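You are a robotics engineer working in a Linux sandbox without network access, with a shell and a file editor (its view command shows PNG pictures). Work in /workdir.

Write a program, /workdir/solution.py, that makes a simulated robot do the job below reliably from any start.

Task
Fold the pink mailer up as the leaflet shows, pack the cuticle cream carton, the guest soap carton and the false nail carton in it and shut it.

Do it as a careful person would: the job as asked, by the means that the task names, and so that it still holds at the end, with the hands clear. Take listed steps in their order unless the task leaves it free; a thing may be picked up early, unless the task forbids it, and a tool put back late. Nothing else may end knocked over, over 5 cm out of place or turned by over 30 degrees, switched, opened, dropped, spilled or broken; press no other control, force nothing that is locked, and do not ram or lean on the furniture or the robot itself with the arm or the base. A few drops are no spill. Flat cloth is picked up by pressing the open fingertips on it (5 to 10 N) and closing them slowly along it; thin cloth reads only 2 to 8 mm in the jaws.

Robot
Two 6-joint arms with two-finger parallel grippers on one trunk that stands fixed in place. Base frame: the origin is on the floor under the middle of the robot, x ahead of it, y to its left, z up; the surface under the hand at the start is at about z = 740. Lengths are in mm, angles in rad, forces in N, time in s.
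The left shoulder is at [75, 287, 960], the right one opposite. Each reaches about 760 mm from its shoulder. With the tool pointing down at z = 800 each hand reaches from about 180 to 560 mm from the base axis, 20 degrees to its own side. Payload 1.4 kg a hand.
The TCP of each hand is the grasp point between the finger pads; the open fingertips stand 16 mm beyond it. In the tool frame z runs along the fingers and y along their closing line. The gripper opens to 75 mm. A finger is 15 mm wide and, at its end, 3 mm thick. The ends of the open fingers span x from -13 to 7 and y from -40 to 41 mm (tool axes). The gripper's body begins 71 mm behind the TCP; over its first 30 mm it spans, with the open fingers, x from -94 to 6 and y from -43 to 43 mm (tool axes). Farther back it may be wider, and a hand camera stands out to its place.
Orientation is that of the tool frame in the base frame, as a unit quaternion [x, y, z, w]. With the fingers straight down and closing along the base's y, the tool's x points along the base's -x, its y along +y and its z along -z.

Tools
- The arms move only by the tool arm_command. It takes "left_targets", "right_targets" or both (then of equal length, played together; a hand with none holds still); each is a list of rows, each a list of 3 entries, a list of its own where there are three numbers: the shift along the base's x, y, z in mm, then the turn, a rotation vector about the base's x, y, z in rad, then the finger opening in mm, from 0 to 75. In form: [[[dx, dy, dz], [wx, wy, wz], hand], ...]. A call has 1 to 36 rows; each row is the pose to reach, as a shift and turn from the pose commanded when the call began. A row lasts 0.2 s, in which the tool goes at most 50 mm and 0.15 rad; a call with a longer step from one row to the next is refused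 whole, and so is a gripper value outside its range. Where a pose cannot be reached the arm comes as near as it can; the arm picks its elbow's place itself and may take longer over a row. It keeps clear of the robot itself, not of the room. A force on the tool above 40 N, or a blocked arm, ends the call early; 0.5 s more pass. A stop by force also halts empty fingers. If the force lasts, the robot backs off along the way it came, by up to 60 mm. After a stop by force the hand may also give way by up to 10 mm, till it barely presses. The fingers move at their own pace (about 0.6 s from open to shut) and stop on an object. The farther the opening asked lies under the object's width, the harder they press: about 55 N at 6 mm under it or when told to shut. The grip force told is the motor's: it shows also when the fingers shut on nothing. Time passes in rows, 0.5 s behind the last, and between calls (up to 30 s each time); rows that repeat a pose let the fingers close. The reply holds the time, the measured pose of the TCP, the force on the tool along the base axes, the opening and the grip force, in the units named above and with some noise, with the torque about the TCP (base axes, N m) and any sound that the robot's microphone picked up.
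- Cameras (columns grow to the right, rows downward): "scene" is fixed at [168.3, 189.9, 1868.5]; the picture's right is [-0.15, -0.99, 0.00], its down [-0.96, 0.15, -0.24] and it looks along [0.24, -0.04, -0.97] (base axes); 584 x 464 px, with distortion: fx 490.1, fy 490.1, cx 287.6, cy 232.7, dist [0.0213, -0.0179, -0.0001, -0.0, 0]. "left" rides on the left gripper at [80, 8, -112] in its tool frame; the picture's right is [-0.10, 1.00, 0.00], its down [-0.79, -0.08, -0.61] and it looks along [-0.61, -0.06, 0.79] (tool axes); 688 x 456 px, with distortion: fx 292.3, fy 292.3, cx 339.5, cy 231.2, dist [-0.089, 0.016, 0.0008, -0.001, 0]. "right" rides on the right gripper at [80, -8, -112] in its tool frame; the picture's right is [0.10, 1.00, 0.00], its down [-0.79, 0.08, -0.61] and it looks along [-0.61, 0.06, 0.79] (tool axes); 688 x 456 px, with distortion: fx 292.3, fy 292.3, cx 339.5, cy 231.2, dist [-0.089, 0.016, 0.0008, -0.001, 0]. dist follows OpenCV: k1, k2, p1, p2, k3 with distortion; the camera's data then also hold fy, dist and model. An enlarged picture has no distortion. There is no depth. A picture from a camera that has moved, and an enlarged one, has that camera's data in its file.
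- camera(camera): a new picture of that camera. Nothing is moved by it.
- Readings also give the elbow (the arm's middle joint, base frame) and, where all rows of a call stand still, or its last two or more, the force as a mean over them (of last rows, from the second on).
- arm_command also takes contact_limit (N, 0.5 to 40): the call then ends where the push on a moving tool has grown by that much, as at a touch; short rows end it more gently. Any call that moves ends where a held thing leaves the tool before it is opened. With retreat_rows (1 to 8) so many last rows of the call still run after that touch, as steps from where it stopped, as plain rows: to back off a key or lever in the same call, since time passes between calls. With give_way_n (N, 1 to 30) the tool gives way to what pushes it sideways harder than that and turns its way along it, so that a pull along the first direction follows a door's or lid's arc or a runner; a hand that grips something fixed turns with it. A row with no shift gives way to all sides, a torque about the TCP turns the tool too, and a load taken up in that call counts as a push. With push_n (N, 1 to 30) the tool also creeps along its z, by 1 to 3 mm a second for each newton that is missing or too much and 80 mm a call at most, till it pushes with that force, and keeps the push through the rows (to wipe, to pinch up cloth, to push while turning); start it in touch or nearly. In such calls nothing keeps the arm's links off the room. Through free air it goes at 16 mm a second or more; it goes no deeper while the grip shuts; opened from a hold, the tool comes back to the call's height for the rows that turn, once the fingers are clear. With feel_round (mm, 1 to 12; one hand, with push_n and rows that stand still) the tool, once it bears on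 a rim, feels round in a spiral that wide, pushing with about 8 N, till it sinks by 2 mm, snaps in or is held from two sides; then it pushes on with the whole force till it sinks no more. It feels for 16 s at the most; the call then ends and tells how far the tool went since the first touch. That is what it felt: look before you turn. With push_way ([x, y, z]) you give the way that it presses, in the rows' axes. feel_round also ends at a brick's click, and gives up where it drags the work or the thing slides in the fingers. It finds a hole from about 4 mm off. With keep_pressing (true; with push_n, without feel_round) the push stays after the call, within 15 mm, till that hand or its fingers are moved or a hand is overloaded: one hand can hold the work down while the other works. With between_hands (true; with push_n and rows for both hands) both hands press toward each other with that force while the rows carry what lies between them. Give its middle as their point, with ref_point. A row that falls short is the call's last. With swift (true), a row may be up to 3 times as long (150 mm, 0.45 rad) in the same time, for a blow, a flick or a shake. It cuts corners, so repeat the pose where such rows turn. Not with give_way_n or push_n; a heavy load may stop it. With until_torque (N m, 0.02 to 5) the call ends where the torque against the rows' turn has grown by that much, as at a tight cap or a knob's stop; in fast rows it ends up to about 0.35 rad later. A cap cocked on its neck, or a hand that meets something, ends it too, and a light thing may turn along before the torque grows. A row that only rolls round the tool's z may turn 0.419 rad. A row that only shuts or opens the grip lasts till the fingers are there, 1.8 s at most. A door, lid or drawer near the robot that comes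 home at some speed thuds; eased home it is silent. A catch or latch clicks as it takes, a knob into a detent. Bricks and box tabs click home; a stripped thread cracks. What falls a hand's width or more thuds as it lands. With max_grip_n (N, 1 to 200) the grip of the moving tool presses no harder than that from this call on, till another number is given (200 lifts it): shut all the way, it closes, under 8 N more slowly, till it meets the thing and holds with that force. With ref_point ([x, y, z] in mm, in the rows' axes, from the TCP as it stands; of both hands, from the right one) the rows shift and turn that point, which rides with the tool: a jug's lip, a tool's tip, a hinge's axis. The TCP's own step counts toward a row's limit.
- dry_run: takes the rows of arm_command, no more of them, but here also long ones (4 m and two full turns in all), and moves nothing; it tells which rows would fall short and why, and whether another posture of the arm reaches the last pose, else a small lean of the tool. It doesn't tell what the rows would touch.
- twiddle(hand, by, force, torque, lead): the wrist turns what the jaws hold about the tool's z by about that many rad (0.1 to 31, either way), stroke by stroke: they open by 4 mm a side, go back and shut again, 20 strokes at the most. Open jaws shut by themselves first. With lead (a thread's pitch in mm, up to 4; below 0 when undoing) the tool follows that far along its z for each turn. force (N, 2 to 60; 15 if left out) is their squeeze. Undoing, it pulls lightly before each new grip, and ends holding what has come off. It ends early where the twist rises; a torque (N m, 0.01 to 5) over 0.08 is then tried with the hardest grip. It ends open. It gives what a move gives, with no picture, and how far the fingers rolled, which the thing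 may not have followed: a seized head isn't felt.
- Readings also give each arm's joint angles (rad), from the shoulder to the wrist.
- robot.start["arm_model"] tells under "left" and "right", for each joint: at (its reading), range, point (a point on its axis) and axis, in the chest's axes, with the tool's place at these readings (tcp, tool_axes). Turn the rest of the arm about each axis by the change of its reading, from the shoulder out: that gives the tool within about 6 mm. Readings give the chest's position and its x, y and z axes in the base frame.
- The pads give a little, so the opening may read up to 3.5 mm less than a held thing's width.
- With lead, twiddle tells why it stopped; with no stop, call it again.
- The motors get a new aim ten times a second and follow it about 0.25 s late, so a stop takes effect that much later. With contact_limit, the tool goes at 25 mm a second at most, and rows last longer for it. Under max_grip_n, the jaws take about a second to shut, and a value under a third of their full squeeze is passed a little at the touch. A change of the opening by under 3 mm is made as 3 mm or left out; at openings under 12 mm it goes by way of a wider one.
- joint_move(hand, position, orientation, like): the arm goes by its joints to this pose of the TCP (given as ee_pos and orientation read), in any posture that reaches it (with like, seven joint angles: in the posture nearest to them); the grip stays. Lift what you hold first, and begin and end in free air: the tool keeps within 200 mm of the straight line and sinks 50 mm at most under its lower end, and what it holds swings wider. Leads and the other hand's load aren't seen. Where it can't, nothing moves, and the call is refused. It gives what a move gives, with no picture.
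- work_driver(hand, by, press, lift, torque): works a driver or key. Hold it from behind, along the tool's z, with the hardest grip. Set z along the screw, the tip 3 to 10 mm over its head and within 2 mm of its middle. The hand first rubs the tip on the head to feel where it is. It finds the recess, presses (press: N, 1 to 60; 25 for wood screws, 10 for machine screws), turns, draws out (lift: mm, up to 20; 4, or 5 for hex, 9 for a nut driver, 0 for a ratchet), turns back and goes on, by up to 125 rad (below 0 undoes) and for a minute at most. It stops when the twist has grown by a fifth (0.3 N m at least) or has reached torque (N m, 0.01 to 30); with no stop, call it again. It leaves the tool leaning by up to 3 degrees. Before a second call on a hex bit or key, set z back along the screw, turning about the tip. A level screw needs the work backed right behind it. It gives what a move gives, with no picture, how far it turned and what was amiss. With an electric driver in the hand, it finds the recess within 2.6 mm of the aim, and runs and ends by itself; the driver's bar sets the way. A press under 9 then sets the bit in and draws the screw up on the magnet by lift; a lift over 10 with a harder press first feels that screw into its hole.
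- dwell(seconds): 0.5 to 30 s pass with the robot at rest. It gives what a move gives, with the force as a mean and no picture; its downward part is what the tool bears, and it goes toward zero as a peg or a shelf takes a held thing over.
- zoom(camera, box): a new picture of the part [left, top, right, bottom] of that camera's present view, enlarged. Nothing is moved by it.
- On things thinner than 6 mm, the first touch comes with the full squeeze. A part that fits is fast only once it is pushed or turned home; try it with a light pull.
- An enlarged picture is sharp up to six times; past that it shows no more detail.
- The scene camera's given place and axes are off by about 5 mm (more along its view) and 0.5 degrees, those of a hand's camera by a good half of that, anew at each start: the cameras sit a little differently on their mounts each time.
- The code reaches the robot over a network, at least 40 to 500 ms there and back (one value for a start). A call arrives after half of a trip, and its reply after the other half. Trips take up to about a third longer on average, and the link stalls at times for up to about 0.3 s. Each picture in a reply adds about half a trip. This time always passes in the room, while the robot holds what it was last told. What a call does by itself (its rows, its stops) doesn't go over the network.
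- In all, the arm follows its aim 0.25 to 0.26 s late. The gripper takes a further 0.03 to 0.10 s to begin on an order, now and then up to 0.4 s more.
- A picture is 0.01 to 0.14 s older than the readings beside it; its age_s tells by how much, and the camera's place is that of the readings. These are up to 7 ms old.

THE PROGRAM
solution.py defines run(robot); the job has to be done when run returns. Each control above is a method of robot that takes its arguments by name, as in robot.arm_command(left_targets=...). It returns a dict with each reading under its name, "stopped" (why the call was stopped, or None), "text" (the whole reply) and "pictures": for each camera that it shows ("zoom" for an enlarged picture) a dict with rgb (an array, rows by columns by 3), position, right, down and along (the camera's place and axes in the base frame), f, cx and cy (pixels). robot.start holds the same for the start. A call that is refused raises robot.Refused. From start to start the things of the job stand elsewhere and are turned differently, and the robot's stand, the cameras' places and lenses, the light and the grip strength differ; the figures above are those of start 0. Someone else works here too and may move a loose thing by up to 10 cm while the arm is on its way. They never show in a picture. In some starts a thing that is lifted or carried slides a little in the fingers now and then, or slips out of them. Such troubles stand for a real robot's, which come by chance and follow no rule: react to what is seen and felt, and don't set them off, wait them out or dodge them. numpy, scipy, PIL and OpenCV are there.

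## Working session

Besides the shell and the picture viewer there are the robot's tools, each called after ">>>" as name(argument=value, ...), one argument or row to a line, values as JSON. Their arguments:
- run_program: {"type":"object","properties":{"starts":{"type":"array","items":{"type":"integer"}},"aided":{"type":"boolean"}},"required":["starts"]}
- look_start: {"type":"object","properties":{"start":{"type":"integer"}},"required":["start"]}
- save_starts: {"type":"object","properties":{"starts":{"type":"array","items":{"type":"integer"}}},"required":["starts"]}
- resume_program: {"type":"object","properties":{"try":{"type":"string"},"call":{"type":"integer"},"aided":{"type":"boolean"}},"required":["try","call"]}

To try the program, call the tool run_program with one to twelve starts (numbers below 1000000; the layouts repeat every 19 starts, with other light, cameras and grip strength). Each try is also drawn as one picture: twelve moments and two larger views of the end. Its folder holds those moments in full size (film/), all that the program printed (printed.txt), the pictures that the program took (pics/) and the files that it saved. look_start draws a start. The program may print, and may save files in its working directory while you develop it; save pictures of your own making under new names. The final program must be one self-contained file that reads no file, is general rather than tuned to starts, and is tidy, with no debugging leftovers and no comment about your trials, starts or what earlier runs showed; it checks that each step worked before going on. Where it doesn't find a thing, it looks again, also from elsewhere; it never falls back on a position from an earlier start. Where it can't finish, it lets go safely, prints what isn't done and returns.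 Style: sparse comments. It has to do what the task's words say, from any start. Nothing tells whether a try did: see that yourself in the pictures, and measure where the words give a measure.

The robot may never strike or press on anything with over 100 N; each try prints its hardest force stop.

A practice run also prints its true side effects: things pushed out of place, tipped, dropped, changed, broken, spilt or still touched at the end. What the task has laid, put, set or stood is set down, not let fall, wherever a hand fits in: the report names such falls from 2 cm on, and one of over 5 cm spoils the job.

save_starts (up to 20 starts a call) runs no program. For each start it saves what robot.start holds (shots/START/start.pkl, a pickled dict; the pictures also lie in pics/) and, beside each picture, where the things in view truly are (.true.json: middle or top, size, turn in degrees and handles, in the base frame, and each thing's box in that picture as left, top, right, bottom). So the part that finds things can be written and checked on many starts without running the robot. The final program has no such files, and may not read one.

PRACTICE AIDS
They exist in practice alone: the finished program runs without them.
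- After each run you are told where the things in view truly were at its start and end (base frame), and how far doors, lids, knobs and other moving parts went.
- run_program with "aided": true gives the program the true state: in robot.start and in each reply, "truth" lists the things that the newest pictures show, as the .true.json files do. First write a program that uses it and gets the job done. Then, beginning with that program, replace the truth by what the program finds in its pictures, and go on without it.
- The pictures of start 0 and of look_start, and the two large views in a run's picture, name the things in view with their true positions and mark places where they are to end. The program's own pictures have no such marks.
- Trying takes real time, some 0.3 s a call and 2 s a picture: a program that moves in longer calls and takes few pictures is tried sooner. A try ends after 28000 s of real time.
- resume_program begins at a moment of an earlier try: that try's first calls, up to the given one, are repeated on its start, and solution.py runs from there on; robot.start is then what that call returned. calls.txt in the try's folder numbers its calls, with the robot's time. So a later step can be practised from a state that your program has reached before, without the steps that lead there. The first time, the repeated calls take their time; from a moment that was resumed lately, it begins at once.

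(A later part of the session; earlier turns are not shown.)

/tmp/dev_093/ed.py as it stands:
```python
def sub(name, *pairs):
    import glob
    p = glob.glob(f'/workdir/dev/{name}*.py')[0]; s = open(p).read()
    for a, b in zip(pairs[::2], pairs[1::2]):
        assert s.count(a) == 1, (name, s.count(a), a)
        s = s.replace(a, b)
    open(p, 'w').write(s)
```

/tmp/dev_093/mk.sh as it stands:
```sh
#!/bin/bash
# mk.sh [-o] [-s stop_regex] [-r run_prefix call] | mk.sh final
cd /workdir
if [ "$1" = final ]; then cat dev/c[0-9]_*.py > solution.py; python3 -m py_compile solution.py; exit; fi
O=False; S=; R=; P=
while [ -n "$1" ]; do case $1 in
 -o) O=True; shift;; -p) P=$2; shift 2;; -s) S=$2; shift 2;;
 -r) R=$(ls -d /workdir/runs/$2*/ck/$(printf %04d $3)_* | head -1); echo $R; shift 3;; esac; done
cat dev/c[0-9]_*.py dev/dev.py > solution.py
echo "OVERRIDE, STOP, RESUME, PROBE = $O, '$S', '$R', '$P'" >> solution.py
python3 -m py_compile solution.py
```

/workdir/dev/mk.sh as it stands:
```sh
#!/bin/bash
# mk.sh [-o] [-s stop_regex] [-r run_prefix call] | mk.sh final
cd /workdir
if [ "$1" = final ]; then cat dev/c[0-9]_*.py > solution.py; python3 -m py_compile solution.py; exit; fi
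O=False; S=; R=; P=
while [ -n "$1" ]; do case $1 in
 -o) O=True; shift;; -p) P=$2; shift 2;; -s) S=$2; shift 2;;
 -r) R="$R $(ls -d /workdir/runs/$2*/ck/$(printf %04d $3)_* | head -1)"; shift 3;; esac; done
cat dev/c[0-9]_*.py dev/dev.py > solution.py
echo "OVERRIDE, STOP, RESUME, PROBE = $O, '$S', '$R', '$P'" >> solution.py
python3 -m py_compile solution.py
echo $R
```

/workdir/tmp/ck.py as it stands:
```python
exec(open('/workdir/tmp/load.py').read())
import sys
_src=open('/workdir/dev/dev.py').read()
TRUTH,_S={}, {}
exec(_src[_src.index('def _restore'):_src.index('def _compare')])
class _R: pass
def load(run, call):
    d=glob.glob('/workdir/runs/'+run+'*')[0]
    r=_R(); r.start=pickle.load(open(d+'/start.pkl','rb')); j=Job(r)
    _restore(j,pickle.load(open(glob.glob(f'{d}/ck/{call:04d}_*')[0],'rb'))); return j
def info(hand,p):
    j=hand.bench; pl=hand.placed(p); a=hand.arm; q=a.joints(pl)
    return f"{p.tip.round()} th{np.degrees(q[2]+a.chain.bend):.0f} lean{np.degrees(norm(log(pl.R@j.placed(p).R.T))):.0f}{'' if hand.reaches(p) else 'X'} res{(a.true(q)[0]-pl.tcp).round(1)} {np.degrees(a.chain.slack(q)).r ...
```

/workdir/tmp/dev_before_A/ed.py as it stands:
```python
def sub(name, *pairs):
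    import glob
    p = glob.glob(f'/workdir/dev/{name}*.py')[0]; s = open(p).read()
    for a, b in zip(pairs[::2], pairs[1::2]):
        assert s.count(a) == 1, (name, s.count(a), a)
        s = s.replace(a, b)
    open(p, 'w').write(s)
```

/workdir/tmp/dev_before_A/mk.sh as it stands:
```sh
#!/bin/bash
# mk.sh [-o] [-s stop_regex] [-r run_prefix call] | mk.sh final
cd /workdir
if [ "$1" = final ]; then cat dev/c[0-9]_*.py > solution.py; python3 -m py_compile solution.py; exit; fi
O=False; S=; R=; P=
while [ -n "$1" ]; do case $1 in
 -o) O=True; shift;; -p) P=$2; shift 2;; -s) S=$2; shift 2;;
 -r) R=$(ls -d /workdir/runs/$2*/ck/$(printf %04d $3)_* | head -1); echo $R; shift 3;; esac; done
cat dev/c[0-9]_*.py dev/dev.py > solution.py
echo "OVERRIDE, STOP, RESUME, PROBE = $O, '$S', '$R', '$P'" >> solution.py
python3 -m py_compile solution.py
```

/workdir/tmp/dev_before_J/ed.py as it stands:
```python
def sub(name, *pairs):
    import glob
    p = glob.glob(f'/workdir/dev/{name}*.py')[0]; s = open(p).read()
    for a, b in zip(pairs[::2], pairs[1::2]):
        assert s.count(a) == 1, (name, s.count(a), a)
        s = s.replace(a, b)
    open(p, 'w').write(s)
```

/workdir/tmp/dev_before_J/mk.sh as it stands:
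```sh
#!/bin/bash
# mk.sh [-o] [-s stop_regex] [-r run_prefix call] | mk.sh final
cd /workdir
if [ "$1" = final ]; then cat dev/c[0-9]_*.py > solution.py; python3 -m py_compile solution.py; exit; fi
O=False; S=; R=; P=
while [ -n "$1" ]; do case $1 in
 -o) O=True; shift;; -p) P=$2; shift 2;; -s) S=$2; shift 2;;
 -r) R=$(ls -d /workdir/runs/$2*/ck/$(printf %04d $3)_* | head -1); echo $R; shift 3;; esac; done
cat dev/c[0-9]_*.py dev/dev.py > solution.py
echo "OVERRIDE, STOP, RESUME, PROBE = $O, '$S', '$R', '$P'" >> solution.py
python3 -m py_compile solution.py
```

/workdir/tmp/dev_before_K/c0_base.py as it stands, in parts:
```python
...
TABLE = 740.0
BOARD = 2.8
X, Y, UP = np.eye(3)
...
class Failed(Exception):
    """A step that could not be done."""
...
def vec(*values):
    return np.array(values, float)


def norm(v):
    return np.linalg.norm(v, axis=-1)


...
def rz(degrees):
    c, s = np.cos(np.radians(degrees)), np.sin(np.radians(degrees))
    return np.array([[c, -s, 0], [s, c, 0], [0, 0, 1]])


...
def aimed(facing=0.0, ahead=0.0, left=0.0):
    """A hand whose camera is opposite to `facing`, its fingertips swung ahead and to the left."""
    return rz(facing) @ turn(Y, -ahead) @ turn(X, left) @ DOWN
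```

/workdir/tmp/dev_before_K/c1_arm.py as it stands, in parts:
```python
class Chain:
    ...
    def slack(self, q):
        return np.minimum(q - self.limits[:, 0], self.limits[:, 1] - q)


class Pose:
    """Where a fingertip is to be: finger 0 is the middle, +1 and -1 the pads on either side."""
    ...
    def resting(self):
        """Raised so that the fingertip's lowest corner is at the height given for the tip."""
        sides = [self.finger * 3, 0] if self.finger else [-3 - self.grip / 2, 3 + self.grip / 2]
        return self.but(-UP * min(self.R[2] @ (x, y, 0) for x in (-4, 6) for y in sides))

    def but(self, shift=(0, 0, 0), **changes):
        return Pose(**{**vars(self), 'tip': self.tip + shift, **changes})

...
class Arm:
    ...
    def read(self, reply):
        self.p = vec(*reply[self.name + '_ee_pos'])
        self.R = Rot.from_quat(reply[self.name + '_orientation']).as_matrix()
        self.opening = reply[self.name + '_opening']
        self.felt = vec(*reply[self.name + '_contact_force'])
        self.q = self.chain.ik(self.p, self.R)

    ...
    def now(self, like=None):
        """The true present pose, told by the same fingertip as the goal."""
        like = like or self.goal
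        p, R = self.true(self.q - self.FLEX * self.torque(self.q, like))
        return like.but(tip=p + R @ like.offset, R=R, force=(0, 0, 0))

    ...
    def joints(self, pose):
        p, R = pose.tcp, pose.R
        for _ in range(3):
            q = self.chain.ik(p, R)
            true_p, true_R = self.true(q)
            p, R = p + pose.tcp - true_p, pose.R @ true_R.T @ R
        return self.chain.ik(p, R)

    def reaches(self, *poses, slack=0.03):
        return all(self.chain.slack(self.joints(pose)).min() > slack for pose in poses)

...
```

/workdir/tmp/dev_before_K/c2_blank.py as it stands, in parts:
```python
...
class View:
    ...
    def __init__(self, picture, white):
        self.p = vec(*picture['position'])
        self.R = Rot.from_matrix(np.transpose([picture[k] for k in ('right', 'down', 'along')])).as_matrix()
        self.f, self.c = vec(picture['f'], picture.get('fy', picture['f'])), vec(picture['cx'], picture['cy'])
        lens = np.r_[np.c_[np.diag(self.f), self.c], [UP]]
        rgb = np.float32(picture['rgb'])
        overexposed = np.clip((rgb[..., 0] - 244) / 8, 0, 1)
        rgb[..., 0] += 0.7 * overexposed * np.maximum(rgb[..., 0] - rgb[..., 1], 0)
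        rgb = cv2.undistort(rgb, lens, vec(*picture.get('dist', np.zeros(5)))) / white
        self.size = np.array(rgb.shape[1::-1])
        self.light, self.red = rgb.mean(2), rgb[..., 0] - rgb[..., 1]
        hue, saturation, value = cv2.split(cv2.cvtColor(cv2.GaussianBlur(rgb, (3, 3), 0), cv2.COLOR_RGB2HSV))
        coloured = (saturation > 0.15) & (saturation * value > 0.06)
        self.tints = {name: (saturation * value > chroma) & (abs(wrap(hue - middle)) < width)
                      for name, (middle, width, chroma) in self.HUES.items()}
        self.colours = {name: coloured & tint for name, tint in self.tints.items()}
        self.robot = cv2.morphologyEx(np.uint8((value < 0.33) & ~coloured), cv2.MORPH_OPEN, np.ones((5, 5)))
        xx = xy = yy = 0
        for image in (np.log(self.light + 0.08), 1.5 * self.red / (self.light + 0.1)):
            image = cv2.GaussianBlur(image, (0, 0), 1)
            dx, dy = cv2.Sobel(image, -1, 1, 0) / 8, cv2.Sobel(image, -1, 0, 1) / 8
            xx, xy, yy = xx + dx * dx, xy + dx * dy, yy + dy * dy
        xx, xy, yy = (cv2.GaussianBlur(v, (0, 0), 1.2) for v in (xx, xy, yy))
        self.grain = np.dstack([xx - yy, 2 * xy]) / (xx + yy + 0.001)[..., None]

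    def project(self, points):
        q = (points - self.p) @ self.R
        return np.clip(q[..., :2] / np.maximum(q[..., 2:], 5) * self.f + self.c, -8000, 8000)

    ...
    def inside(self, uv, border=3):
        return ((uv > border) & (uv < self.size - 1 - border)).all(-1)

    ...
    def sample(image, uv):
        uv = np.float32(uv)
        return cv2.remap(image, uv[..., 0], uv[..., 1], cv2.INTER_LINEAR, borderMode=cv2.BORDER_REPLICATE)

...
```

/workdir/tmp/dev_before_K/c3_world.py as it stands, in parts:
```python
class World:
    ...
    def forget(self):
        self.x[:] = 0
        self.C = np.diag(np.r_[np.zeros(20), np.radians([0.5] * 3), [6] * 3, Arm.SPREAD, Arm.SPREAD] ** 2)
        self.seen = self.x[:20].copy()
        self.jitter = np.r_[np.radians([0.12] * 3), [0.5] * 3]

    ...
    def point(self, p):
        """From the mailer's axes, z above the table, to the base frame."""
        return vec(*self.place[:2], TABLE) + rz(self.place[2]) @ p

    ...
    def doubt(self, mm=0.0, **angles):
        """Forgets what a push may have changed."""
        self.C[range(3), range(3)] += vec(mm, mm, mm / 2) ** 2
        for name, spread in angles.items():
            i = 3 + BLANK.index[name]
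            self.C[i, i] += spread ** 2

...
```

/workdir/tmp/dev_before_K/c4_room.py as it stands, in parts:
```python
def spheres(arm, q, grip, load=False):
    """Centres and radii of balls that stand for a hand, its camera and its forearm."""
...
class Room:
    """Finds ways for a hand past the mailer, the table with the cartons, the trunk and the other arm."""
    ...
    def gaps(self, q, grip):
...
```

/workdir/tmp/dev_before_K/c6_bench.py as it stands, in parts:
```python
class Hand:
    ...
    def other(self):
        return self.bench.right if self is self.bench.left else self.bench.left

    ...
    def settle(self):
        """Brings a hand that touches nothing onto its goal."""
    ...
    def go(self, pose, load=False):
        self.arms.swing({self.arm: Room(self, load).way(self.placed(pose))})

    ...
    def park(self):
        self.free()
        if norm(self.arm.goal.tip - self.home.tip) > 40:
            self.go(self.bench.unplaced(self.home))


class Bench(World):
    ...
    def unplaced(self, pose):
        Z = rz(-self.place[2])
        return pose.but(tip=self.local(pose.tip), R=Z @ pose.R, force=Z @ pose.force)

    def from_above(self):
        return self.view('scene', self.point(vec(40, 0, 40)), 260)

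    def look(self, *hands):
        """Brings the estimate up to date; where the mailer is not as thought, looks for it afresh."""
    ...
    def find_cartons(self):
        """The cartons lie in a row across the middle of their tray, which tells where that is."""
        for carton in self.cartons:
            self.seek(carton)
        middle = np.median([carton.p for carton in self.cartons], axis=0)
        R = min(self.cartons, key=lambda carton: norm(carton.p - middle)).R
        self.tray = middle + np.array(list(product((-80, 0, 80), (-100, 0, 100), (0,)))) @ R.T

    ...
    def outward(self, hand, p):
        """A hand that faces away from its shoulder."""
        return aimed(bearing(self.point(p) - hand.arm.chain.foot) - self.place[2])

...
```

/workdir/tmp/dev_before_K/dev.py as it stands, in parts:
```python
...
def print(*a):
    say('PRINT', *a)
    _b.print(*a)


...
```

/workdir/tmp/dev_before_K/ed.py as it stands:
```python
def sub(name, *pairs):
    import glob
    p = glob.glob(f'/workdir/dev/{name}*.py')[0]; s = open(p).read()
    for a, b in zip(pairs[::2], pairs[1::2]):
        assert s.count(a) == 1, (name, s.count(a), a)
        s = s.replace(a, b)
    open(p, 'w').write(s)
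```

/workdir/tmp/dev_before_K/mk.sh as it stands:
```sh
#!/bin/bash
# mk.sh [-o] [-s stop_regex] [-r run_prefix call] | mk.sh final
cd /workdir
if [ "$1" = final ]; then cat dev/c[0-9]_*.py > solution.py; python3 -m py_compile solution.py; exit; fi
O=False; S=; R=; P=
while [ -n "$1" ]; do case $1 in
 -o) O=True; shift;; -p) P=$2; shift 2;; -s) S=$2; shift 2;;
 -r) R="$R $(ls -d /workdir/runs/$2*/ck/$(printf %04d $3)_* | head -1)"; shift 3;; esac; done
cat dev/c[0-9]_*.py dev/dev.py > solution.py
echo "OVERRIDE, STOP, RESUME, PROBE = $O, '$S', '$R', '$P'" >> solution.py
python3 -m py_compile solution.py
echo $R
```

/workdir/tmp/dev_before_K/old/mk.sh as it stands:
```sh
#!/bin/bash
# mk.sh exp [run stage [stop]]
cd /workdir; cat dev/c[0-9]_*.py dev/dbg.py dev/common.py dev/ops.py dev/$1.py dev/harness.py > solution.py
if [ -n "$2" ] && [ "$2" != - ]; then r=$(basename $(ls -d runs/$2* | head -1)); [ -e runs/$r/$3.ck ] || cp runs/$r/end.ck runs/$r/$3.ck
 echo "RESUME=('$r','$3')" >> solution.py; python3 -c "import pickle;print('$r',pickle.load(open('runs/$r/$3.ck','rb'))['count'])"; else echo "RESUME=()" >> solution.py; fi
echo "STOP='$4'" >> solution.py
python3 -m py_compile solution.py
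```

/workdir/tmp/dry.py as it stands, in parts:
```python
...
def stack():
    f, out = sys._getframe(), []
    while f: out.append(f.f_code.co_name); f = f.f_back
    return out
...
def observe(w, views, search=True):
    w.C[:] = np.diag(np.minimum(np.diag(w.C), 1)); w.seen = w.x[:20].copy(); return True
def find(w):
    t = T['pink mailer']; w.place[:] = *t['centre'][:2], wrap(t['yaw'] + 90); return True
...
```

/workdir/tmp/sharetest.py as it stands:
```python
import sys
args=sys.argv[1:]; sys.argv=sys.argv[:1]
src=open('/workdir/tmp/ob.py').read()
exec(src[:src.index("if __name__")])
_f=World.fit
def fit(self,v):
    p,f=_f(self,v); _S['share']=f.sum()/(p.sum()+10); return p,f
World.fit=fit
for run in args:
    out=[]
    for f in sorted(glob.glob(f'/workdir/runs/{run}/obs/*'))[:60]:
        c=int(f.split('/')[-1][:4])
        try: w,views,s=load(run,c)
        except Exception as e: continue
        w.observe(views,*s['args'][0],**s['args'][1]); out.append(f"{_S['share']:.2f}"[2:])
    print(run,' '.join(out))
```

```bash
cd /workdir/dev; cat > /tmp/e1.py <<'E'
from ed import sub
sub('c1', """            if not arm.reaches(*steps[arm], slack=0):
""", """            if not arm.reaches(*steps[arm], slack=min(arm.chain.slack(arm.joints(arm.goal)).min() - 0.03, 0)):
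""")
sub('c4', """        trunk = np.max([points[:, 0] - 168, points[:, 2] - 865, abs(points[:, 1]) - 260], axis=0)
""", """        trunk = (np.c_[points[:, 0], abs(points[:, 1]), points[:, 2]] - self.TRUNK[:, None]).max(2).min(0)
""", """    MARGIN = vec(16, 25, 10, 18)
""", """    MARGIN = vec(16, 25, 10, 18)
    TRUNK = vec((168, 260, 865), (105, 330, 1080))
""")
sub('c6', """trail[:-1:2] + trail[-1:]""", """trail[2:-1:2] + trail[-1:]""",
"""    def move(self, *poses, speed=35.0, **options):
""", """    def room(self, pose, wanted):
        \"\"\"By how much a pose has more than the gaps wanted to mailer, table, trunk and other arm.\"\"\"
        if not self.reaches(pose):
            return -np.inf
        return (Room(self).gaps(self.arm.joints(self.placed(pose)), pose.grip) - wanted).min()

    def move(self, *poses, speed=35.0, **options):
""",
"""            placed = hand.placed(pose)
            if hand.arm.reaches(placed) and (Room(hand).gaps(hand.arm.joints(placed), 0) > (10, 10, 10, 35)).all():
""", """            if hand.room(pose, (10, 10, 10, 35)) > 0:
""",
"""            if not self.observe(views) and not (self.find() and self.observe(views)):
                raise Failed('the mailer cannot be made out')
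""", """            if not self.observe(views):
                self.find()
                if not self.observe(views):
                    raise Failed('the mailer cannot be made out')
""",
"""        hand.other.park()
        for shift, angles in stations:
""", """        hand.other.park()
        seen = []
        for shift, angles in stations:
""",
"""                self.observe([self.view(hand.name)], search=False)
""", """                seen.append(self.observe([self.view(hand.name)], search=False))
""",
"""        if not self.observe([self.from_above()], search=False):
""", """        if not self.observe([self.from_above()], search=False) and not any(seen[-1:]):
""",
"""        hand, spot = self.left, vec(-14, 0, BOARD)
        on = Pose(spot, aimed(90) if self['back'] > 45 else self.outward(hand, spot))
""", """        hand, spots = self.left, (vec(-14, 0, BOARD), vec(35, 0, BOARD))
        poses = [Pose(spot, R) for spot in spots for R in (self.outward(hand, spot), aimed(90))]
        on = poses[1] if self['back'] > 45 else max(poses, key=lambda on: min(hand.room(on, (-99, -99, 15, 0)), 0))
""",
"""                drift = norm(self.point(pivot + rz(share * degrees) @ (centre - pivot))[:2] - middle)
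""", """                floor, end = (self.point(pivot + rz(share * degrees) @ (p - pivot)) for p in (0 * X, centre))
                drift = norm(end[:2] - middle) + 3 * max(285 - floor[0], 0)
""")
sub('c3', '''    def find(self):
        """Looks for the mailer, folded as far as it is, anywhere on the table."""
        view, cell = self.view('scene'), 4.0
        x, y = np.meshgrid(np.arange(-200, 1100, cell), np.arange(-700, 1000, cell))
        uv = view.project(np.stack([x, y, np.full_like(x, TABLE)], -1))
        evidence = view.sample(view.evidence, uv / 2) * np.float32(view.inside(uv))
''', '''    def find(self, camera='scene'):
        """Looks for the mailer, folded as far as it is, anywhere on the table."""
        view, cell = self.view(camera), 4.0
        x, y = np.meshgrid(np.arange(-200, 1100, cell), np.arange(-700, 1000, cell))
        uv = view.project(np.stack([x, y, np.full_like(x, TABLE)], -1))
        evidence = view.sample(view.evidence, uv / 2) * np.float32(view.inside(uv))
''', """        self.doubt(8)
        return self.observe([self.view('scene', self.point(vec(50, 0, 30)), 300)])
""", """        self.doubt(8 if camera == 'scene' else 25)
        return self.observe([self.view(camera, self.point(vec(50, 0, 30)), 300) if camera == 'scene' else view])
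""")
sub('c8', """        if not self.find():
            raise Failed('the flat mailer cannot be found')
        self.find_cartons()
""", """        if not self.find():
            self.forget()
            self.left.go(self.unplaced(Pose((330, (250, 130, 370)[self.attempt % 3], TABLE + 240), aimed())))
            if not self.find('left'):
                raise Failed('the flat mailer cannot be found')
            self.left.park()
        self.find_cartons()
""", "345, 145, -10, 115)", "345, 145, -10, 135)",
"""                 for ahead in (20, 12, 4) for flip in (0, 180)]
        for pose in poses:
            placed = self.right.placed(pose)
            if self.right.reaches(pose, pose.but(UP * 45)) and Room(self.right).gaps(
                    self.right.arm.joints(placed), pose.grip)[[0, 2]].min() > -3:
                return self.unplaced(placed).resting()
        raise Failed(f'the {carton.name} cannot be grasped where it lies')
""", """                 for ahead in (20, 27, 12, 4) for flip in (0, 180)]
        rooms = [min(0, *(self.right.room(pose.but(UP * z), (18, -99, 10, 0)) for z in (0, 25, 45))) for pose in poses]
        if max(rooms) < -22:
            raise Failed(f'the {carton.name} cannot be grasped where it lies')
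        return self.unplaced(self.right.placed(poses[np.argmax(rooms)])).resting()
""",
"""    def pack(self, i):
""", """    def hover(self, spot):
        \"\"\"Takes the held carton over the box and gives the view there; backs off to look where the box has gone.\"\"\"
        hand, aside = self.right, self.right.arm.goal
        for _ in range(3):
            with suppress(Failed):
                self.look()
            hand.go(spot, load=True)
            hand.settle()
            with suppress(Failed):
                return self.look(hand)[0]
            hand.go(self.unplaced(aside), load=True)
        raise Failed('the mailer does not stay in its place')

    def pack(self, i):
""",
"""            hand.go(spot, load=True)
            hand.settle()
            view, at = self.look(hand)[0], hand.arm.now()
""", """            view, at = self.hover(spot), hand.arm.now()
""")
E
PYTHONPATH=. python3 /tmp/e1.py; cd ..; bash dev/mk.sh; cat tmp/load.py; cat tmp/dry.py | head -60
```

```text
import glob, pickle, json, os, time
for _f in sorted(glob.glob('/workdir/dev/c[0-9]_*.py')): exec(compile(open(_f).read(),_f,'exec'))
np.set_printoptions(precision=2, suppress=True, linewidth=200)
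def shot(n): return pickle.load(open(f'/workdir/shots/{n}/start.pkl','rb'))
def things(n): return {t['name']:t for t in json.load(open(glob.glob(f'/workdir/shots/{n}/pics/*scene*.true.json')[0]))['things'] if 'top' not in t}
import sys, traceback
exec(open('/workdir/tmp/load.py').read())
def stack():
    f, out = sys._getframe(), []
    while f: out.append(f.f_code.co_name); f = f.f_back
    return out
class Fake:
    class Refused(Exception): pass
    def __init__(s, n): s.start = shot(n); s.n = 0; s.rows = 0; s.held = {'left': 0, 'right': 0}; s.worst = {}
    def arm_command(s, **kw):
        r = dict(s.start, stopped=None, text=''); s.n += 1
        for a in s.job.arms.both:
            rows = kw.get(a.name + '_targets'); st = stack()
            if rows:
                s.rows += len(rows)
                p = np.array([[0, 0, 0]] + [x[0] for x in rows]); R = Rot.from_rotvec([[0, 0, 0]] + [x[1] for x in rows])
                if norm(np.diff(p, axis=0)).max() > 50 or (R[1:] * R[:-1].inv()).magnitude().max() > 0.15: print('   STEP', norm(np.diff(p, axis=0)).max(), (R[1:] * R[:-1].inv()).magnitude().max(), st[2:7])
                if a.chain.slack(a.chain.ik(*a.told)).min() < 0: print('   LIMIT', a.chain.slack(a.chain.ik(*a.told)) * 57, st[2:7])
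                if 'pinch' in st and a.goal.grip == 0: s.held[a.name] = 9 if a.name == 'left' else 3
                if 'pick' in st and a.goal.grip == 0: s.held[a.name] = s.carton.size[1]
                if a.goal.grip > s.held[a.name]: s.held[a.name] = 0
                q = a.joints(a.goal); hand = getattr(s.job, a.name)
                g = Room(hand).gaps(q, a.goal.grip); key = ([x for x in st if hasattr(Job, x) and x not in ('advance', 'work')] or ['?'])[-1]
                if g[2] < 0 or g[3] < 3: s.worst[key, a.name] = np.minimum(s.worst.get((key, a.name), 99), g[2:])
                if 'leave' in st and 'sweep' in st or 0: pass
            q = a.joints(a.goal); p, R = a.chain.fk(q + a.FLEX * a.torque(q, a.goal))[:2]
            r[a.name + '_ee_pos'], r[a.name + '_orientation'], r[a.name + '_opening'] = p, Rot.from_matrix(R).as_quat(), max(a.goal.grip, s.held[a.name])
            r[a.name + '_contact_force'] = [0, 0, 10 if 'land' in st and 'settle' not in st and a.goal.tip[2] - s.landing < 0.1 else 0]
        if 'seat_side' in st: r['text'] = 'heard: click'
        return r
def observe(w, views, search=True):
    w.C[:] = np.diag(np.minimum(np.diag(w.C), 1)); w.seen = w.x[:20].copy(); return True
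def find(w):
    t = T['pink mailer']; w.place[:] = *t['centre'][:2], wrap(t['yaw'] + 90); return True
def locate(c, view, **k):
    if c.p is None: c.p, c.R = vec(*T[c.name]['centre']), rz(T[c.name]['yaw'])
    robot.carton = c; return True
land0 = Hand.land
def land(h, pose, n): robot.landing = TABLE + pose.tip[2]; land0(h, pose, n)
Hand.land = land
World.view = lambda *a, **k: None; World.observe = observe; World.find = find; Carton.locate = Carton.follow = locate
V = '-v' in sys.argv
for name in ('drag', 'swivel'):
    def f(w, *a, old=getattr(Bench, name), name=name):
        old(w, *a); print('  ', name, *(np.round(v) for v in a), '->', w.place.round())
    setattr(Bench, name, f)
for n in [int(a) for a in sys.argv[1:] if a != '-v']:
    robot = Fake(n); T = things(n); job = robot.job = Job(robot); t0 = time.process_time(); print('== start', n)
    job.arms.swing({hand.arm: [hand.home] for hand in (job.left, job.right)})
    try:
        while job.steps:
            _, choice, *args = job.steps[0]; action = getattr(job, choice)(*args)
            if not action: job.steps.pop(0); continue
            if V: print(robot.n, action[0].__name__, *action[1:], job.place.round(), f'{time.process_time() - t0:.0f}s')
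            job.attempt = 0; k = job.tries[action] = job.tries.get(action, 0) + 1
            if k > 2: print('loop'); break
            action[0](*action[1:])
        job.clear()
    except Failed as e:
        print('FAILED', e, [f'{f.name}:{f.lineno}' for f in traceback.extract_tb(e.__traceback__)][1:], job.place)
```

```bash
cd /workdir; ls shots | tr '\n' ' '; nproc; for n in $(seq 0 18); do echo $n; done | xargs -P 6 -I{} sh -c 'python3 tmp/dry.py {} > tmp/dry_{}.txt 2>&1'; for n in $(seq 0 18); do cat tmp/dry_$n.txt | cut -c1-220 | grep -v -E '^   (drag|swivel)' | head -6; done; cat tmp/dry_13.txt | cut -c1-200
```

```text
0 1 10 11 12 13 14 15 16 17 18 2 3 4 5 6 7 8 9 2
== start 0
calls 539 rows 3849 26s {('tuck_ear', 'left'): array([-8.24, 99.  ]), ('peel_side', 'left'): array([-6.94, 66.19]), ('raise_side', 'left'): array([-6.94, 66.99]), ('lock_side', 'left'): array([-6.94, 67.9 ]), ('pack', 'l
== start 1
calls 547 rows 3953 27s {('tuck_ear', 'left'): array([-8.24, 99.  ]), ('peel_side', 'left'): array([-6.94, 66.15]), ('raise_side', 'left'): array([-6.94, 66.96]), ('lock_side', 'left'): array([-6.94, 67.87]), ('pack', 'l
== start 2
calls 547 rows 3976 28s {('tuck_ear', 'left'): array([-8.24, 99.  ]), ('peel_side', 'left'): array([-6.94, 66.2 ]), ('raise_side', 'left'): array([-6.94, 67.  ]), ('lock_side', 'left'): array([-6.94, 67.91]), ('pack', 'l
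== start 3
calls 539 rows 3833 28s {('tuck_ear', 'left'): array([-8.24, 99.  ]), ('peel_side', 'left'): array([-6.94, 66.21]), ('raise_side', 'left'): array([-6.94, 67.01]), ('lock_side', 'left'): array([-6.94, 67.92]), ('pack', 'l
== start 4
calls 550 rows 3966 28s {('tuck_ear', 'left'): array([-8.24, 99.  ]), ('peel_side', 'left'): array([-6.95, 66.22]), ('raise_side', 'left'): array([-6.95, 67.02]), ('lock_side', 'left'): array([-6.95, 67.93]), ('pack', 'l
== start 5
calls 547 rows 3952 28s {('tuck_ear', 'left'): array([-8.24, 99.  ]), ('peel_side', 'left'): array([-6.95, 66.25]), ('raise_side', 'left'): array([-6.95, 67.06]), ('lock_side', 'left'): array([-6.95, 67.96]), ('pack', 'l
== start 6
calls 535 rows 3732 24s {('tuck_ear', 'left'): array([-8.24, 99.  ]), ('peel_side', 'left'): array([-6.94, 66.24]), ('raise_side', 'left'): array([-6.94, 67.04]), ('lock_side', 'left'): array([-6.94, 67.95]), ('pack', 'l
== start 7
calls 529 rows 3715 23s {('tuck_ear', 'left'): array([-8.24, 99.  ]), ('peel_side', 'left'): array([-6.95, 66.19]), ('raise_side', 'left'): array([-6.95, 67.  ]), ('lock_side', 'left'): array([-6.95, 67.9 ]), ('pack', 'l
== start 8
calls 534 rows 3699 23s {('tuck_ear', 'left'): array([-8.24, 99.  ]), ('peel_side', 'left'): array([-6.94, 66.3 ]), ('raise_side', 'left'): array([-6.94, 67.1 ]), ('lock_side', 'left'): array([-6.94, 68.01]), ('pack', 'l
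== start 9
calls 542 rows 3801 23s {('tuck_ear', 'left'): array([-8.24, 99.  ]), ('peel_side', 'left'): array([-6.94, 66.27]), ('raise_side', 'left'): array([-6.94, 67.08]), ('lock_side', 'left'): array([-6.94, 67.98]), ('pack', 'l
== start 10
calls 534 rows 3726 24s {('tuck_ear', 'left'): array([-8.24, 99.  ]), ('peel_side', 'left'): array([-6.95, 66.16]), ('raise_side', 'left'): array([-6.95, 66.96]), ('lock_side', 'left'): array([-6.95, 67.87]), ('pack', 'l
== start 11
calls 547 rows 4007 25s {('tuck_ear', 'left'): array([-8.24, 99.  ]), ('peel_side', 'left'): array([-6.95, 66.21]), ('raise_side', 'left'): array([-6.95, 67.02]), ('lock_side', 'left'): array([-6.95, 67.92]), ('pack', 'l
== start 12
calls 542 rows 3760 23s {('tuck_ear', 'left'): array([-8.24, 99.  ]), ('peel_side', 'left'): array([-6.94, 66.22]), ('raise_side', 'left'): array([-6.94, 67.03]), ('lock_side', 'left'): array([-6.94, 67.93]), ('pack', 'l
== start 13
calls 558 rows 3891 24s {('tuck_ear', 'left'): array([-8.24, 99.  ]), ('peel_side', 'left'): array([-6.94, 66.17]), ('raise_side', 'left'): array([-6.94, 66.98]), ('lock_side', 'left'): array([-6.94, 67.88]), ('pack', 'l
== start 14
calls 535 rows 3772 23s {('tuck_ear', 'left'): array([-8.19, 99.  ]), ('peel_side', 'left'): array([-6.94, 66.24]), ('raise_side', 'left'): array([-6.94, 67.05]), ('lock_side', 'left'): array([-6.94, 67.95]), ('pack', 'l
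== start 15
calls 534 rows 3714 23s {('tuck_ear', 'left'): array([-8.24, 99.  ]), ('peel_side', 'left'): array([-6.95, 66.2 ]), ('raise_side', 'left'): array([-6.95, 67.  ]), ('lock_side', 'left'): array([-6.95, 67.91]), ('pack', 'l
== start 16
calls 550 rows 3893 24s {('tuck_ear', 'left'): array([-8.24, 99.  ]), ('peel_side', 'left'): array([-6.94, 66.31]), ('raise_side', 'left'): array([-6.94, 67.11]), ('lock_side', 'left'): array([-6.94, 68.02]), ('pack', 'l
== start 17
calls 574 rows 4019 25s {}
== start 18
calls 550 rows 3847 21s {('tuck_ear', 'left'): array([-8.24, 99.  ]), ('peel_side', 'left'): array([-6.94, 66.24]), ('raise_side', 'left'): array([-6.94, 67.05]), ('lock_side', 'left'): array([-6.94, 67.95]), ('pack', 'l
== start 13
   drag [   5. -106.] -> [392. 250.  70.]
   swivel -40.0 [409. 297.] -> [409. 236.  30.]
   swivel -40.0 [409. 297.] -> [351. 260. -10.]
   swivel -5.0 [399. 247.] -> [358. 263. -15.]
   drag [-7. -3.] -> [351. 260. -15.]
calls 558 rows 3891 24s {('tuck_ear', 'left'): array([-8.24, 99.  ]), ('peel_side', 'left'): array([-6.94, 66.17]), ('raise_side', 'left'): array([-6.94, 66.98]), ('lock_side', 'left'): array([-6.94, 
```

```bash
cd /workdir; cat tmp/dry_0.txt | tail -1; cat > tmp/t.py <<'E'
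exec(open('/workdir/tmp/ck.py').read())
j=load('105_start55',585)
def worst(h,pose):
    q=h.arm.joints(h.placed(pose)); p,r=spheres(h.arm,q,pose.grip)
    g=(np.c_[p[:,0],abs(p[:,1]),p[:,2]]-Room.TRUNK[:,None]).max(2)-r
    return [(g[k].min().round(),p[g[k].argmin()].round(),r[g[k].argmin()]) for k in (0,1)]
for h in (j.left,j.right): print(h.name,'home',worst(h,j.unplaced(h.home)))
for place in ((351,260,-15),(355,235,15),(345,145,-10),(322,247,35),(247,259,-2)):
    j.place[:]=place
    for h in (j.left,):
        for pose in h.lookouts: print(place,h.name,worst(h,pose))
E
python3 tmp/t.py
```

```text
calls 539 rows 3849 26s {('tuck_ear', 'left'): array([-8.24, 99.  ]), ('peel_side', 'left'): array([-6.94, 66.19]), ('raise_side', 'left'): array([-6.94, 66.99]), ('lock_side', 'left'): array([-6.94, 67.9 ]), ('pack', 'left'): array([-6.98, 99.  ])}
left home [(np.float64(236.0), array([ 190.,  530., 1066.]), np.float64(34.0)), (np.float64(76.0), array([ 130.,  420., 1196.]), np.float64(40.0))]
right home [(np.float64(132.0), array([ 302., -383.,  930.]), np.float64(1.5)), (np.float64(78.0), array([ 217., -386., 1066.]), np.float64(34.0))]
(351, 260, -15) left [(np.float64(101.0), array([277., 332., 973.]), np.float64(8.0)), (np.float64(66.0), array([ 211.,  337., 1167.]), np.float64(40.0))]
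(351, 260, -15) left [(np.float64(169.0), array([344., 437., 945.]), np.float64(8.0)), (np.float64(75.0), array([ 220.,  364., 1185.]), np.float64(40.0))]
(351, 260, -15) left [(np.float64(115.0), array([295., 251., 964.]), np.float64(12.3)), (np.float64(58.0), array([ 197.,  272., 1030.]), np.float64(34.0))]
(355, 235, 15) left [(np.float64(76.0), array([166., 298., 975.]), np.float64(34.0)), (np.float64(27.0), array([166., 298., 975.]), np.float64(34.0))]
(355, 235, 15) left [(np.float64(108.0), array([275., 376., 948.]), np.float64(8.0)), (np.float64(60.0), array([ 175.,  351., 1180.]), np.float64(40.0))]
(355, 235, 15) left [(np.float64(120.0), array([301., 222., 964.]), np.float64(12.3)), (np.float64(74.0), array([ 213.,  250., 1194.]), np.float64(40.0))]
(345, 145, -10) left [(np.float64(76.0), array([200., 282., 975.]), np.float64(34.0)), (np.float64(46.0), array([ 190.,  270., 1166.]), np.float64(40.0))]
(345, 145, -10) left [(np.float64(125.0), array([309., 419., 970.]), np.float64(34.0)), (np.float64(77.0), array([ 183.,  309., 1197.]), np.float64(40.0))]
(345, 145, -10) left [(np.float64(110.0), array([290., 156., 964.]), np.float64(12.3)), (np.float64(52.0), array([ 191.,  144., 1030.]), np.float64(34.0))]
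(322, 247, 35) left [(np.float64(35.0), array([214., 295., 910.]), np.float64(10.5)), (np.float64(-16.0), array([123., 241., 975.]), np.float64(34.0))]
(322, 247, 35) left [(np.float64(81.0), array([232., 346., 954.]), np.float64(8.0)), (np.float64(23.0), array([ 168.,  367., 1134.]), np.float64(40.0))]
(322, 247, 35) left [(np.float64(95.0), array([275., 216., 964.]), np.float64(12.3)), (np.float64(74.0), array([ 193.,  253., 1194.]), np.float64(40.0))]
(247, 259, -2) left [(np.float64(58.0), array([231., 331., 932.]), np.float64(12.3)), (np.float64(10.0), array([ 84., 374., 975.]), np.float64(34.0))]
(247, 259, -2) left [(np.float64(100.0), array([258., 368., 960.]), np.float64(8.0)), (np.float64(39.0), array([ 178.,  387., 1159.]), np.float64(40.0))]
(247, 259, -2) left [(np.float64(43.0), array([192., 249., 909.]), np.float64(1.5)), (np.float64(-45.0), array([  94.,  236., 1030.]), np.float64(34.0))]
```

```bash
cd /workdir; python3 tmp/sharetest.py 105_start40 105_start23; sed -i 's/rgb\[..., 0\] += 0.7 \* overexposed/rgb[..., 0] += 1.4 * overexposed/' dev/c2_blank.py;  python3 tmp/sharetest.py 105_start40 105_start23; ls runs | grep -E 'start(2|21|40)$' | tr '\n' ' '
```

```text
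105_start40 80 81 31 53 53 81 64 67 70 80 74 67 85 68 77 81 76 69 27 23 54 80 80 64 53 34 83 80 81 78 80 76 67 81 82 83 68 71 65 63 72 73 67 72 65 65 70 80 71 74 72 76 90 75 84 87 65 88 68 87
105_start23 77 76 79 75 75 77 77 78 80 78 82 78 79 79 78 78 71 72 77 76 72 76 80 74 80 76 81 78 83 75 73 83 80 74 78 73 79 74 74 78 74 71 72 75 72 74 69 81 76 85 88 84 78 84 88 84 91 83 89 84
105_start40 80 86 55 85 55 81 71 79 73 82 76 74 83 80 80 81 80 78 42 29 80 84 83 78 84 60 83 80 81 77 80 76 67 81 82 85 75 71 71 66 72 73 69 73 69 73 70 81 71 77 73 77 90 79 87 85 67 85 71 87
105_start23 77 76 79 75 75 77 77 74 80 78 82 78 79 79 78 79 71 72 77 76 72 76 80 74 80 76 81 78 83 75 73 83 80 74 78 73 79 74 74 78 74 71 72 75 72 74 69 81 76 85 88 84 78 84 88 84 91 83 90 84
095_start2 103_start21 105_start40 
```

```bash
cd /workdir/dev; cat > /tmp/e2.py <<'E'
from ed import sub
sub('c2', """        rgb[..., 0] += 1.4 * overexposed * np.maximum(rgb[..., 0] - rgb[..., 1], 0)
""", """        rgb[..., 0] += 1.8 * overexposed * np.maximum(rgb[..., 0] - rgb[..., 1] * max(1, white[0] / white[1]), 0)
""")
E
PYTHONPATH=. python3 /tmp/e2.py; cd ..; python3 tmp/sharetest.py 105_start40 105_start23 103_start21
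cat > tmp/findtest.py <<'E'
import sys
args=sys.argv[1:]; sys.argv=sys.argv[:1]
src=open('/workdir/tmp/ob.py').read()
exec(src[:src.index("if __name__")])
for run in args:
    for f in sorted(glob.glob(f'/workdir/runs/{run}/obs/*'))[:4]:
        c=int(f.split('/')[-1][:4])
        w,views,s=load(run,c)
        if views[0].camera=='left':
            before=w.place.copy(); w.forget(); ok=w.find('left'); print(run,c,ok,before,w.place); break
E
python3 tmp/findtest.py 105_start{23,38,40,45,47,49,50,51,52,53,54,55}
```

```text
105_start40 80 85 64 87 56 81 73 84 74 81 77 77 83 79 81 80 80 80 47 32 82 84 83 78 83 68 83 80 81 78 80 76 67 81 82 85 79 71 71 67 72 73 72 73 69 74 70 82 71 77 72 77 90 80 87 85 68 85 73 88
105_start23 77 76 79 75 75 77 77 74 80 78 82 78 79 78 78 79 71 72 77 76 72 76 80 74 80 76 81 78 83 75 73 83 80 74 77 73 79 74 74 78 74 71 72 75 72 74 69 81 76 85 88 84 78 84 88 84 91 83 89 84
103_start21 78 84 85 86 81 78 75 77 77 79 78 83 79 82 82 80 74 85 85 79 82 77 78 78 80 75 78 73 70 80 78 76 80 68 76 81 66 72 78 71 73 74 73 79 76 83 92 84 83 93 77 75 81 82 86 78 82 88 83 85
105_start23 9 True [372.12 142.32  42.96] [376.12 139.44  43.38]
105_start38 9 True [384.23 205.55   0.81] [380.75 211.87   0.01]
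105_start40 9 True [443.5  193.15 -38.27] [444.57 193.27 -37.54]
105_start45 9 True [469.14 210.32 -13.42] [468.45 193.64 -10.74]
105_start47 9 True [266.08 163.07  -4.82] [271.96 161.25  -6.49]
105_start49 9 True [376.11  72.58  27.35] [382.34  81.84  27.13]
105_start50 9 True [385.67 179.54  -2.62] [384.62 184.68  -3.58]
105_start51 9 True [389.   352.41  69.97] [382.3  360.3   72.28]
105_start52 22 True [303.91 295.35  -9.31] [293.65 297.12 -11.38]
105_start53 9 True [394.53 284.34  15.52] [391.74 275.27  17.01]
105_start54 9 True [345.6  104.48  28.62] [351.23  82.82  25.52]
105_start55 12 True [ 339.64  383.89 -139.11] [ 336.94  400.87 -139.98]
```

```bash
cd /workdir; awk '/== lock_side_1/{f=1} /== pack_0/{f=0} f' runs/105_start50/log.txt | sed -E 's/ +/ /g; s/ [0-9.]+s \[[^]]*\]//; s/ cpu=.*//' | cut -c1-170; grep roll_side runs/105_start50/trace.txt | tail -32 | cut -c1-130
```

```text
[427] == lock_side_1 t=643
[431] obs l+s 0.86 d(-3,-0,0.3)
[440] roll_side<lock_side stopped in row 4 (left hand): the held thing left the tool; the comman
[455] seat_side<lock_side heard: click
[460] obs l+s 0.71 d(-3,-0,-0.3) outerL=79~4 topL=93~4/95 innerL=86~4
[463] obs l+s 0.80 d(-3,-0,-0.2)
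[463] == tuck_ear_-1_front t=697
[463] carry [392. 234. 28.]
[466] obs l+s 0.81 d(-3,-0,-0.2) outerL=90~0/90
[490] obs s 0.78 d(-3,1,-0.2)
[493] obs r+s 0.85 d(-3,1,-0.3)
[512] obs r+s 0.75 d(-2,1,0.5) fearR=92~1/89
[512] == tuck_ear_-1_back t=766
[512] carry [349. 244. 15.]
[527] obs s 0.73 d(-3,1,-0.0)
[530] obs r+s 0.78 d(-2,1,0.0)
[553] obs r+s 0.70 d(-3,1,0.0) fearR=91~1/83! bearR=90~0
[553] == peel_side_-1 t=821
[556] obs r+s 0.72 d(-3,1,0.0) fearR=91~1/83!
[580] obs r+s 0.75 d(-3,0,-0.1) fearR=91~1/83! innerR=8~1
[580] == raise_side_-1 t=863
[583] obs r+s 0.80 d(-3,0,-0.0)
[609] obs r+s 0.74 d(-3,0,-0.0) fearR=85~1/83 innerR=12~3
[609] == peel_side_-1 t=900
[612] obs r+s 0.77 d(-3,0,-0.0)
[637] obs r+s 0.74 d(-3,0,0.1)
[637] == raise_side_-1 t=943
[640] obs r+s 0.84 d(-3,0,0.1)
[666] obs r+s 0.74 d(-2,0,0.2) fearR=91~1/89 outerR=38~0 topR=7~2 innerR=15~2/20!
[666] == lock_side_-1 t=981
[669] obs r+s 0.84 d(-3,1,0.2) topR=6~2/1! innerR=16~2/20!
[679] PRINT Trying again: the inner wall has caught on something.
[686] obs l+s 0.86 d(-3,1,0.0) front=88~0/89 outerR=48~1 topR=37~2
[690] obs r+s 0.74 d(-2,0,0.0) topR=36~2/28! innerR=15~2/23!
[691] == lock_side_-1 t=1036
[694] obs l+s 0.78 d(-2,1,0.1)
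[706] obs r+s 0.82 d(-2,2,0.1) topR=35~2/28! innerR=15~2/23!
[717] PRINT Trying again: the inner wall has caught on something.
[724] obs l+s 0.82 d(-3,1,-0.1) wingL=3~1/1
[728] obs r+s 0.74 d(-2,0,-0.1) topR=37~2/31! innerR=17~2/23!
[729] == lock_side_-1 t=1111
[732] obs l+s 0.77 d(-2,0,-0.1)
[744] obs r+s 0.74 d(-2,3,-0.1) outerR=51~0/50 topR=38~2/31! innerR=16~2/23!
[766] seat_side<lock_side heard: click
[771] obs r+s 0.70 d(-2,2,-0.4) outerR=90~0/90 topR=94~3/95 innerR=86~3
[436] settle<roll_side l tip [-17.9 161.2  59.3] err [ 0.1 -0.1 -0.7] want [0. 0. 0.] F [ 0.1  1.5 -0.6] g 29.9 
[437] roll_side<lock_side l tip [-20.9  83.1  84.9] err [-2.9 -1.3 -0.6] want [ 0.  -1.8 -0.3] F [-1.3  7.3 -0.4] g 29.7 
[438] roll_side<lock_side l tip [-19.9  70.3  75.7] err [-1.9 -0.3 -0.9] want [-0.  -3.5 -5. ] F [0.6 6.8 4.5] g 27.1 
[439] roll_side<lock_side l tip [-19.3  63.3  57.8] err [-1.3 -0.6  0. ] want [-0.  -2.5 -5.5] F [1.  3.5 4.1] g 27.1 
[440] roll_side<lock_side l tip [-17.9  66.6  39.4] err [0.1 0.7 1.9] want [ 0. -4. -3.] F [-0.   1.   0.4] g 23.7 stopped in row 
[441] roll_side<lock_side l tip [-17.7  65.3  37.5] err [ 0.3 -0.7 -0. ] want [ 0. -4. -3.] F [-1.4  2.4  4.8] g 23.7 
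[442] roll_side<lock_side l tip [-19.   70.7  32.7] err [-1.  -4.6  3.9] want [ 0. -6. -2.] F [-6.4  2.8 27.4] g 19.1 
[670] approach<roll_side r tip [ -13.4 -198.2   76.4] err [-1.4 -2.3 -3.3] want [0. 0. 0.] F [ 2.6  0.  -2. ] g 30.8 
[673] roll_side<lock_side r tip [ -11.6 -162.6   60.5] err [0.4 0.3 2.8] want [0. 0. 0.] F [-2.2 -1.1  2.2] g 30.8 
[674] settle<roll_side r tip [ -11.4 -163.    58.2] err [ 0.6 -0.1  0.5] want [0. 0. 0.] F [-2.3 -1.   2.3] g 30.8 
[675] roll_side<lock_side r tip [-11.9 -79.4  89. ] err [0.1 3.3 4. ] want [-0.   1.8 -0.3] F [-3.5 -2.8  1.7] g 30.8 
[676] roll_side<lock_side r tip [-10.2 -66.7  81.7] err [1.8 3.9 5. ] want [-0.   3.5 -5. ] F [-2.3 -6.6  7.9] g 28.5 
[677] roll_side<lock_side r tip [ -8.8 -57.5  69.2] err [ 3.2  6.4 11.5] want [ 0.   2.5 -5.5] F [-6.  -8.2 19.4] g 29.0 
[678] roll_side<lock_side r tip [ -8.2 -60.3  57.5] err [ 3.8  5.6 20. ] want [-0.  4. -3.] F [-7.9 -6.2 27.5] g 26.7 
[679] leave<roll_side r tip [  -9.4 -172.7   98.5] err [-1.2 -2.4 -4.1] want [0. 0. 0.] F [ 4.2  3.4 -0.5] g 26.0 
[707] approach<roll_side r tip [ -12.5 -174.3   90.3] err [-0.5 -0.7 -2.6] want [0. 0. 0.] F [ 1.2 -0.9 -1.4] g 29.9 
[711] roll_side<lock_side r tip [ -13.8 -141.1   72.5] err [-1.8 -0.5  1.6] want [0. 0. 0.] F [-2.5 -1.7  3. ] g 29.9 
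[712] settle<roll_side r tip [ -12.6 -141.    71.5] err [-0.6 -0.4  0.6] want [0. 0. 0.] F [-2.6 -1.2  2.6] g 29.9 
[713] roll_side<lock_side r tip [-11.3 -71.3  86.9] err [0.7 2.4 7.7] want [ 0.   1.8 -0.3] F [-4.9 -6.9  5.3] g 29.9 
[714] roll_side<lock_side r tip [-11.1 -67.7  81.6] err [0.9 2.8 4.9] want [-0.   3.5 -5. ] F [ 1.2 -4.5  6.4] g 28.3 
[715] roll_side<lock_side r tip [ -9.9 -58.9  68.9] err [ 2.1  5.  11.2] want [-0.   2.5 -5.5] F [-6.8 -6.2 18.6] g 28.3 
[716] roll_side<lock_side r tip [ -9.5 -61.5  58.1] err [ 2.5  4.4 20.6] want [-0.  4. -3.] F [-8.9 -8.4 28. ] g 26.2 
[717] leave<roll_side r tip [ -10.4 -174.4  100.9] err [-0.9 -3.  -2.2] want [0. 0. 0.] F [4.6 2.9 0.9] g 25.5 
[745] approach<roll_side r tip [ -11.7 -171.4   93.2] err [ 0.3 -0.3 -0.4] want [0. 0. 0.] F [-1.4 -0.3  1.5] g 29.9 
[746] roll_side<lock_side r tip [ -15.6 -136.1   70.8] err [-3.6  2.  -0.9] want [0. 0. 0.] F [-3.2 -0.6  1.9] g 29.9 
[747] settle<roll_side r tip [ -12.9 -137.1   71.6] err [-0.9  1.  -0. ] want [0. 0. 0.] F [-1.2 -0.3  2.2] g 29.9 
[748] settle<roll_side r tip [ -11.7 -138.1   71.1] err [ 0.3  0.  -0.5] want [0. 0. 0.] F [-2.4 -0.2  1.5] g 29.9 
[749] roll_side<lock_side r tip [-11.5 -73.1  80.6] err [ 0.5 -0.1  2.1] want [-0.   1.8 -0.3] F [-3.9 -3.1  2.2] g 29.9 
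[750] roll_side<lock_side r tip [-14.4 -69.5  75.5] err [-2.4  0.9 -0.9] want [-0.   3.5 -5. ] F [ 0.1 -1.   0. ] g 28.3 
[751] roll_side<lock_side r tip [-11.6 -61.9  57.5] err [0.4 2.1 0.2] want [-0.   2.5 -5.5] F [-3.2 -4.1  4.1] g 28.3 
[752] roll_side<lock_side r tip [-10.7 -63.5  41.8] err [1.3 2.4 4.2] want [-0.  4. -3.] F [-5.1 -8.2  5.7] g 23.7 
[753] roll_side<lock_side r tip [-11.1 -71.5  37.7] err [0.9 3.8 8.9] want [-0.  6. -2.] F [-0.8 -2.7 14.8] g 17.0 
```

```bash
cd /workdir; bash dev/mk.sh
```

```text
(no output)
```

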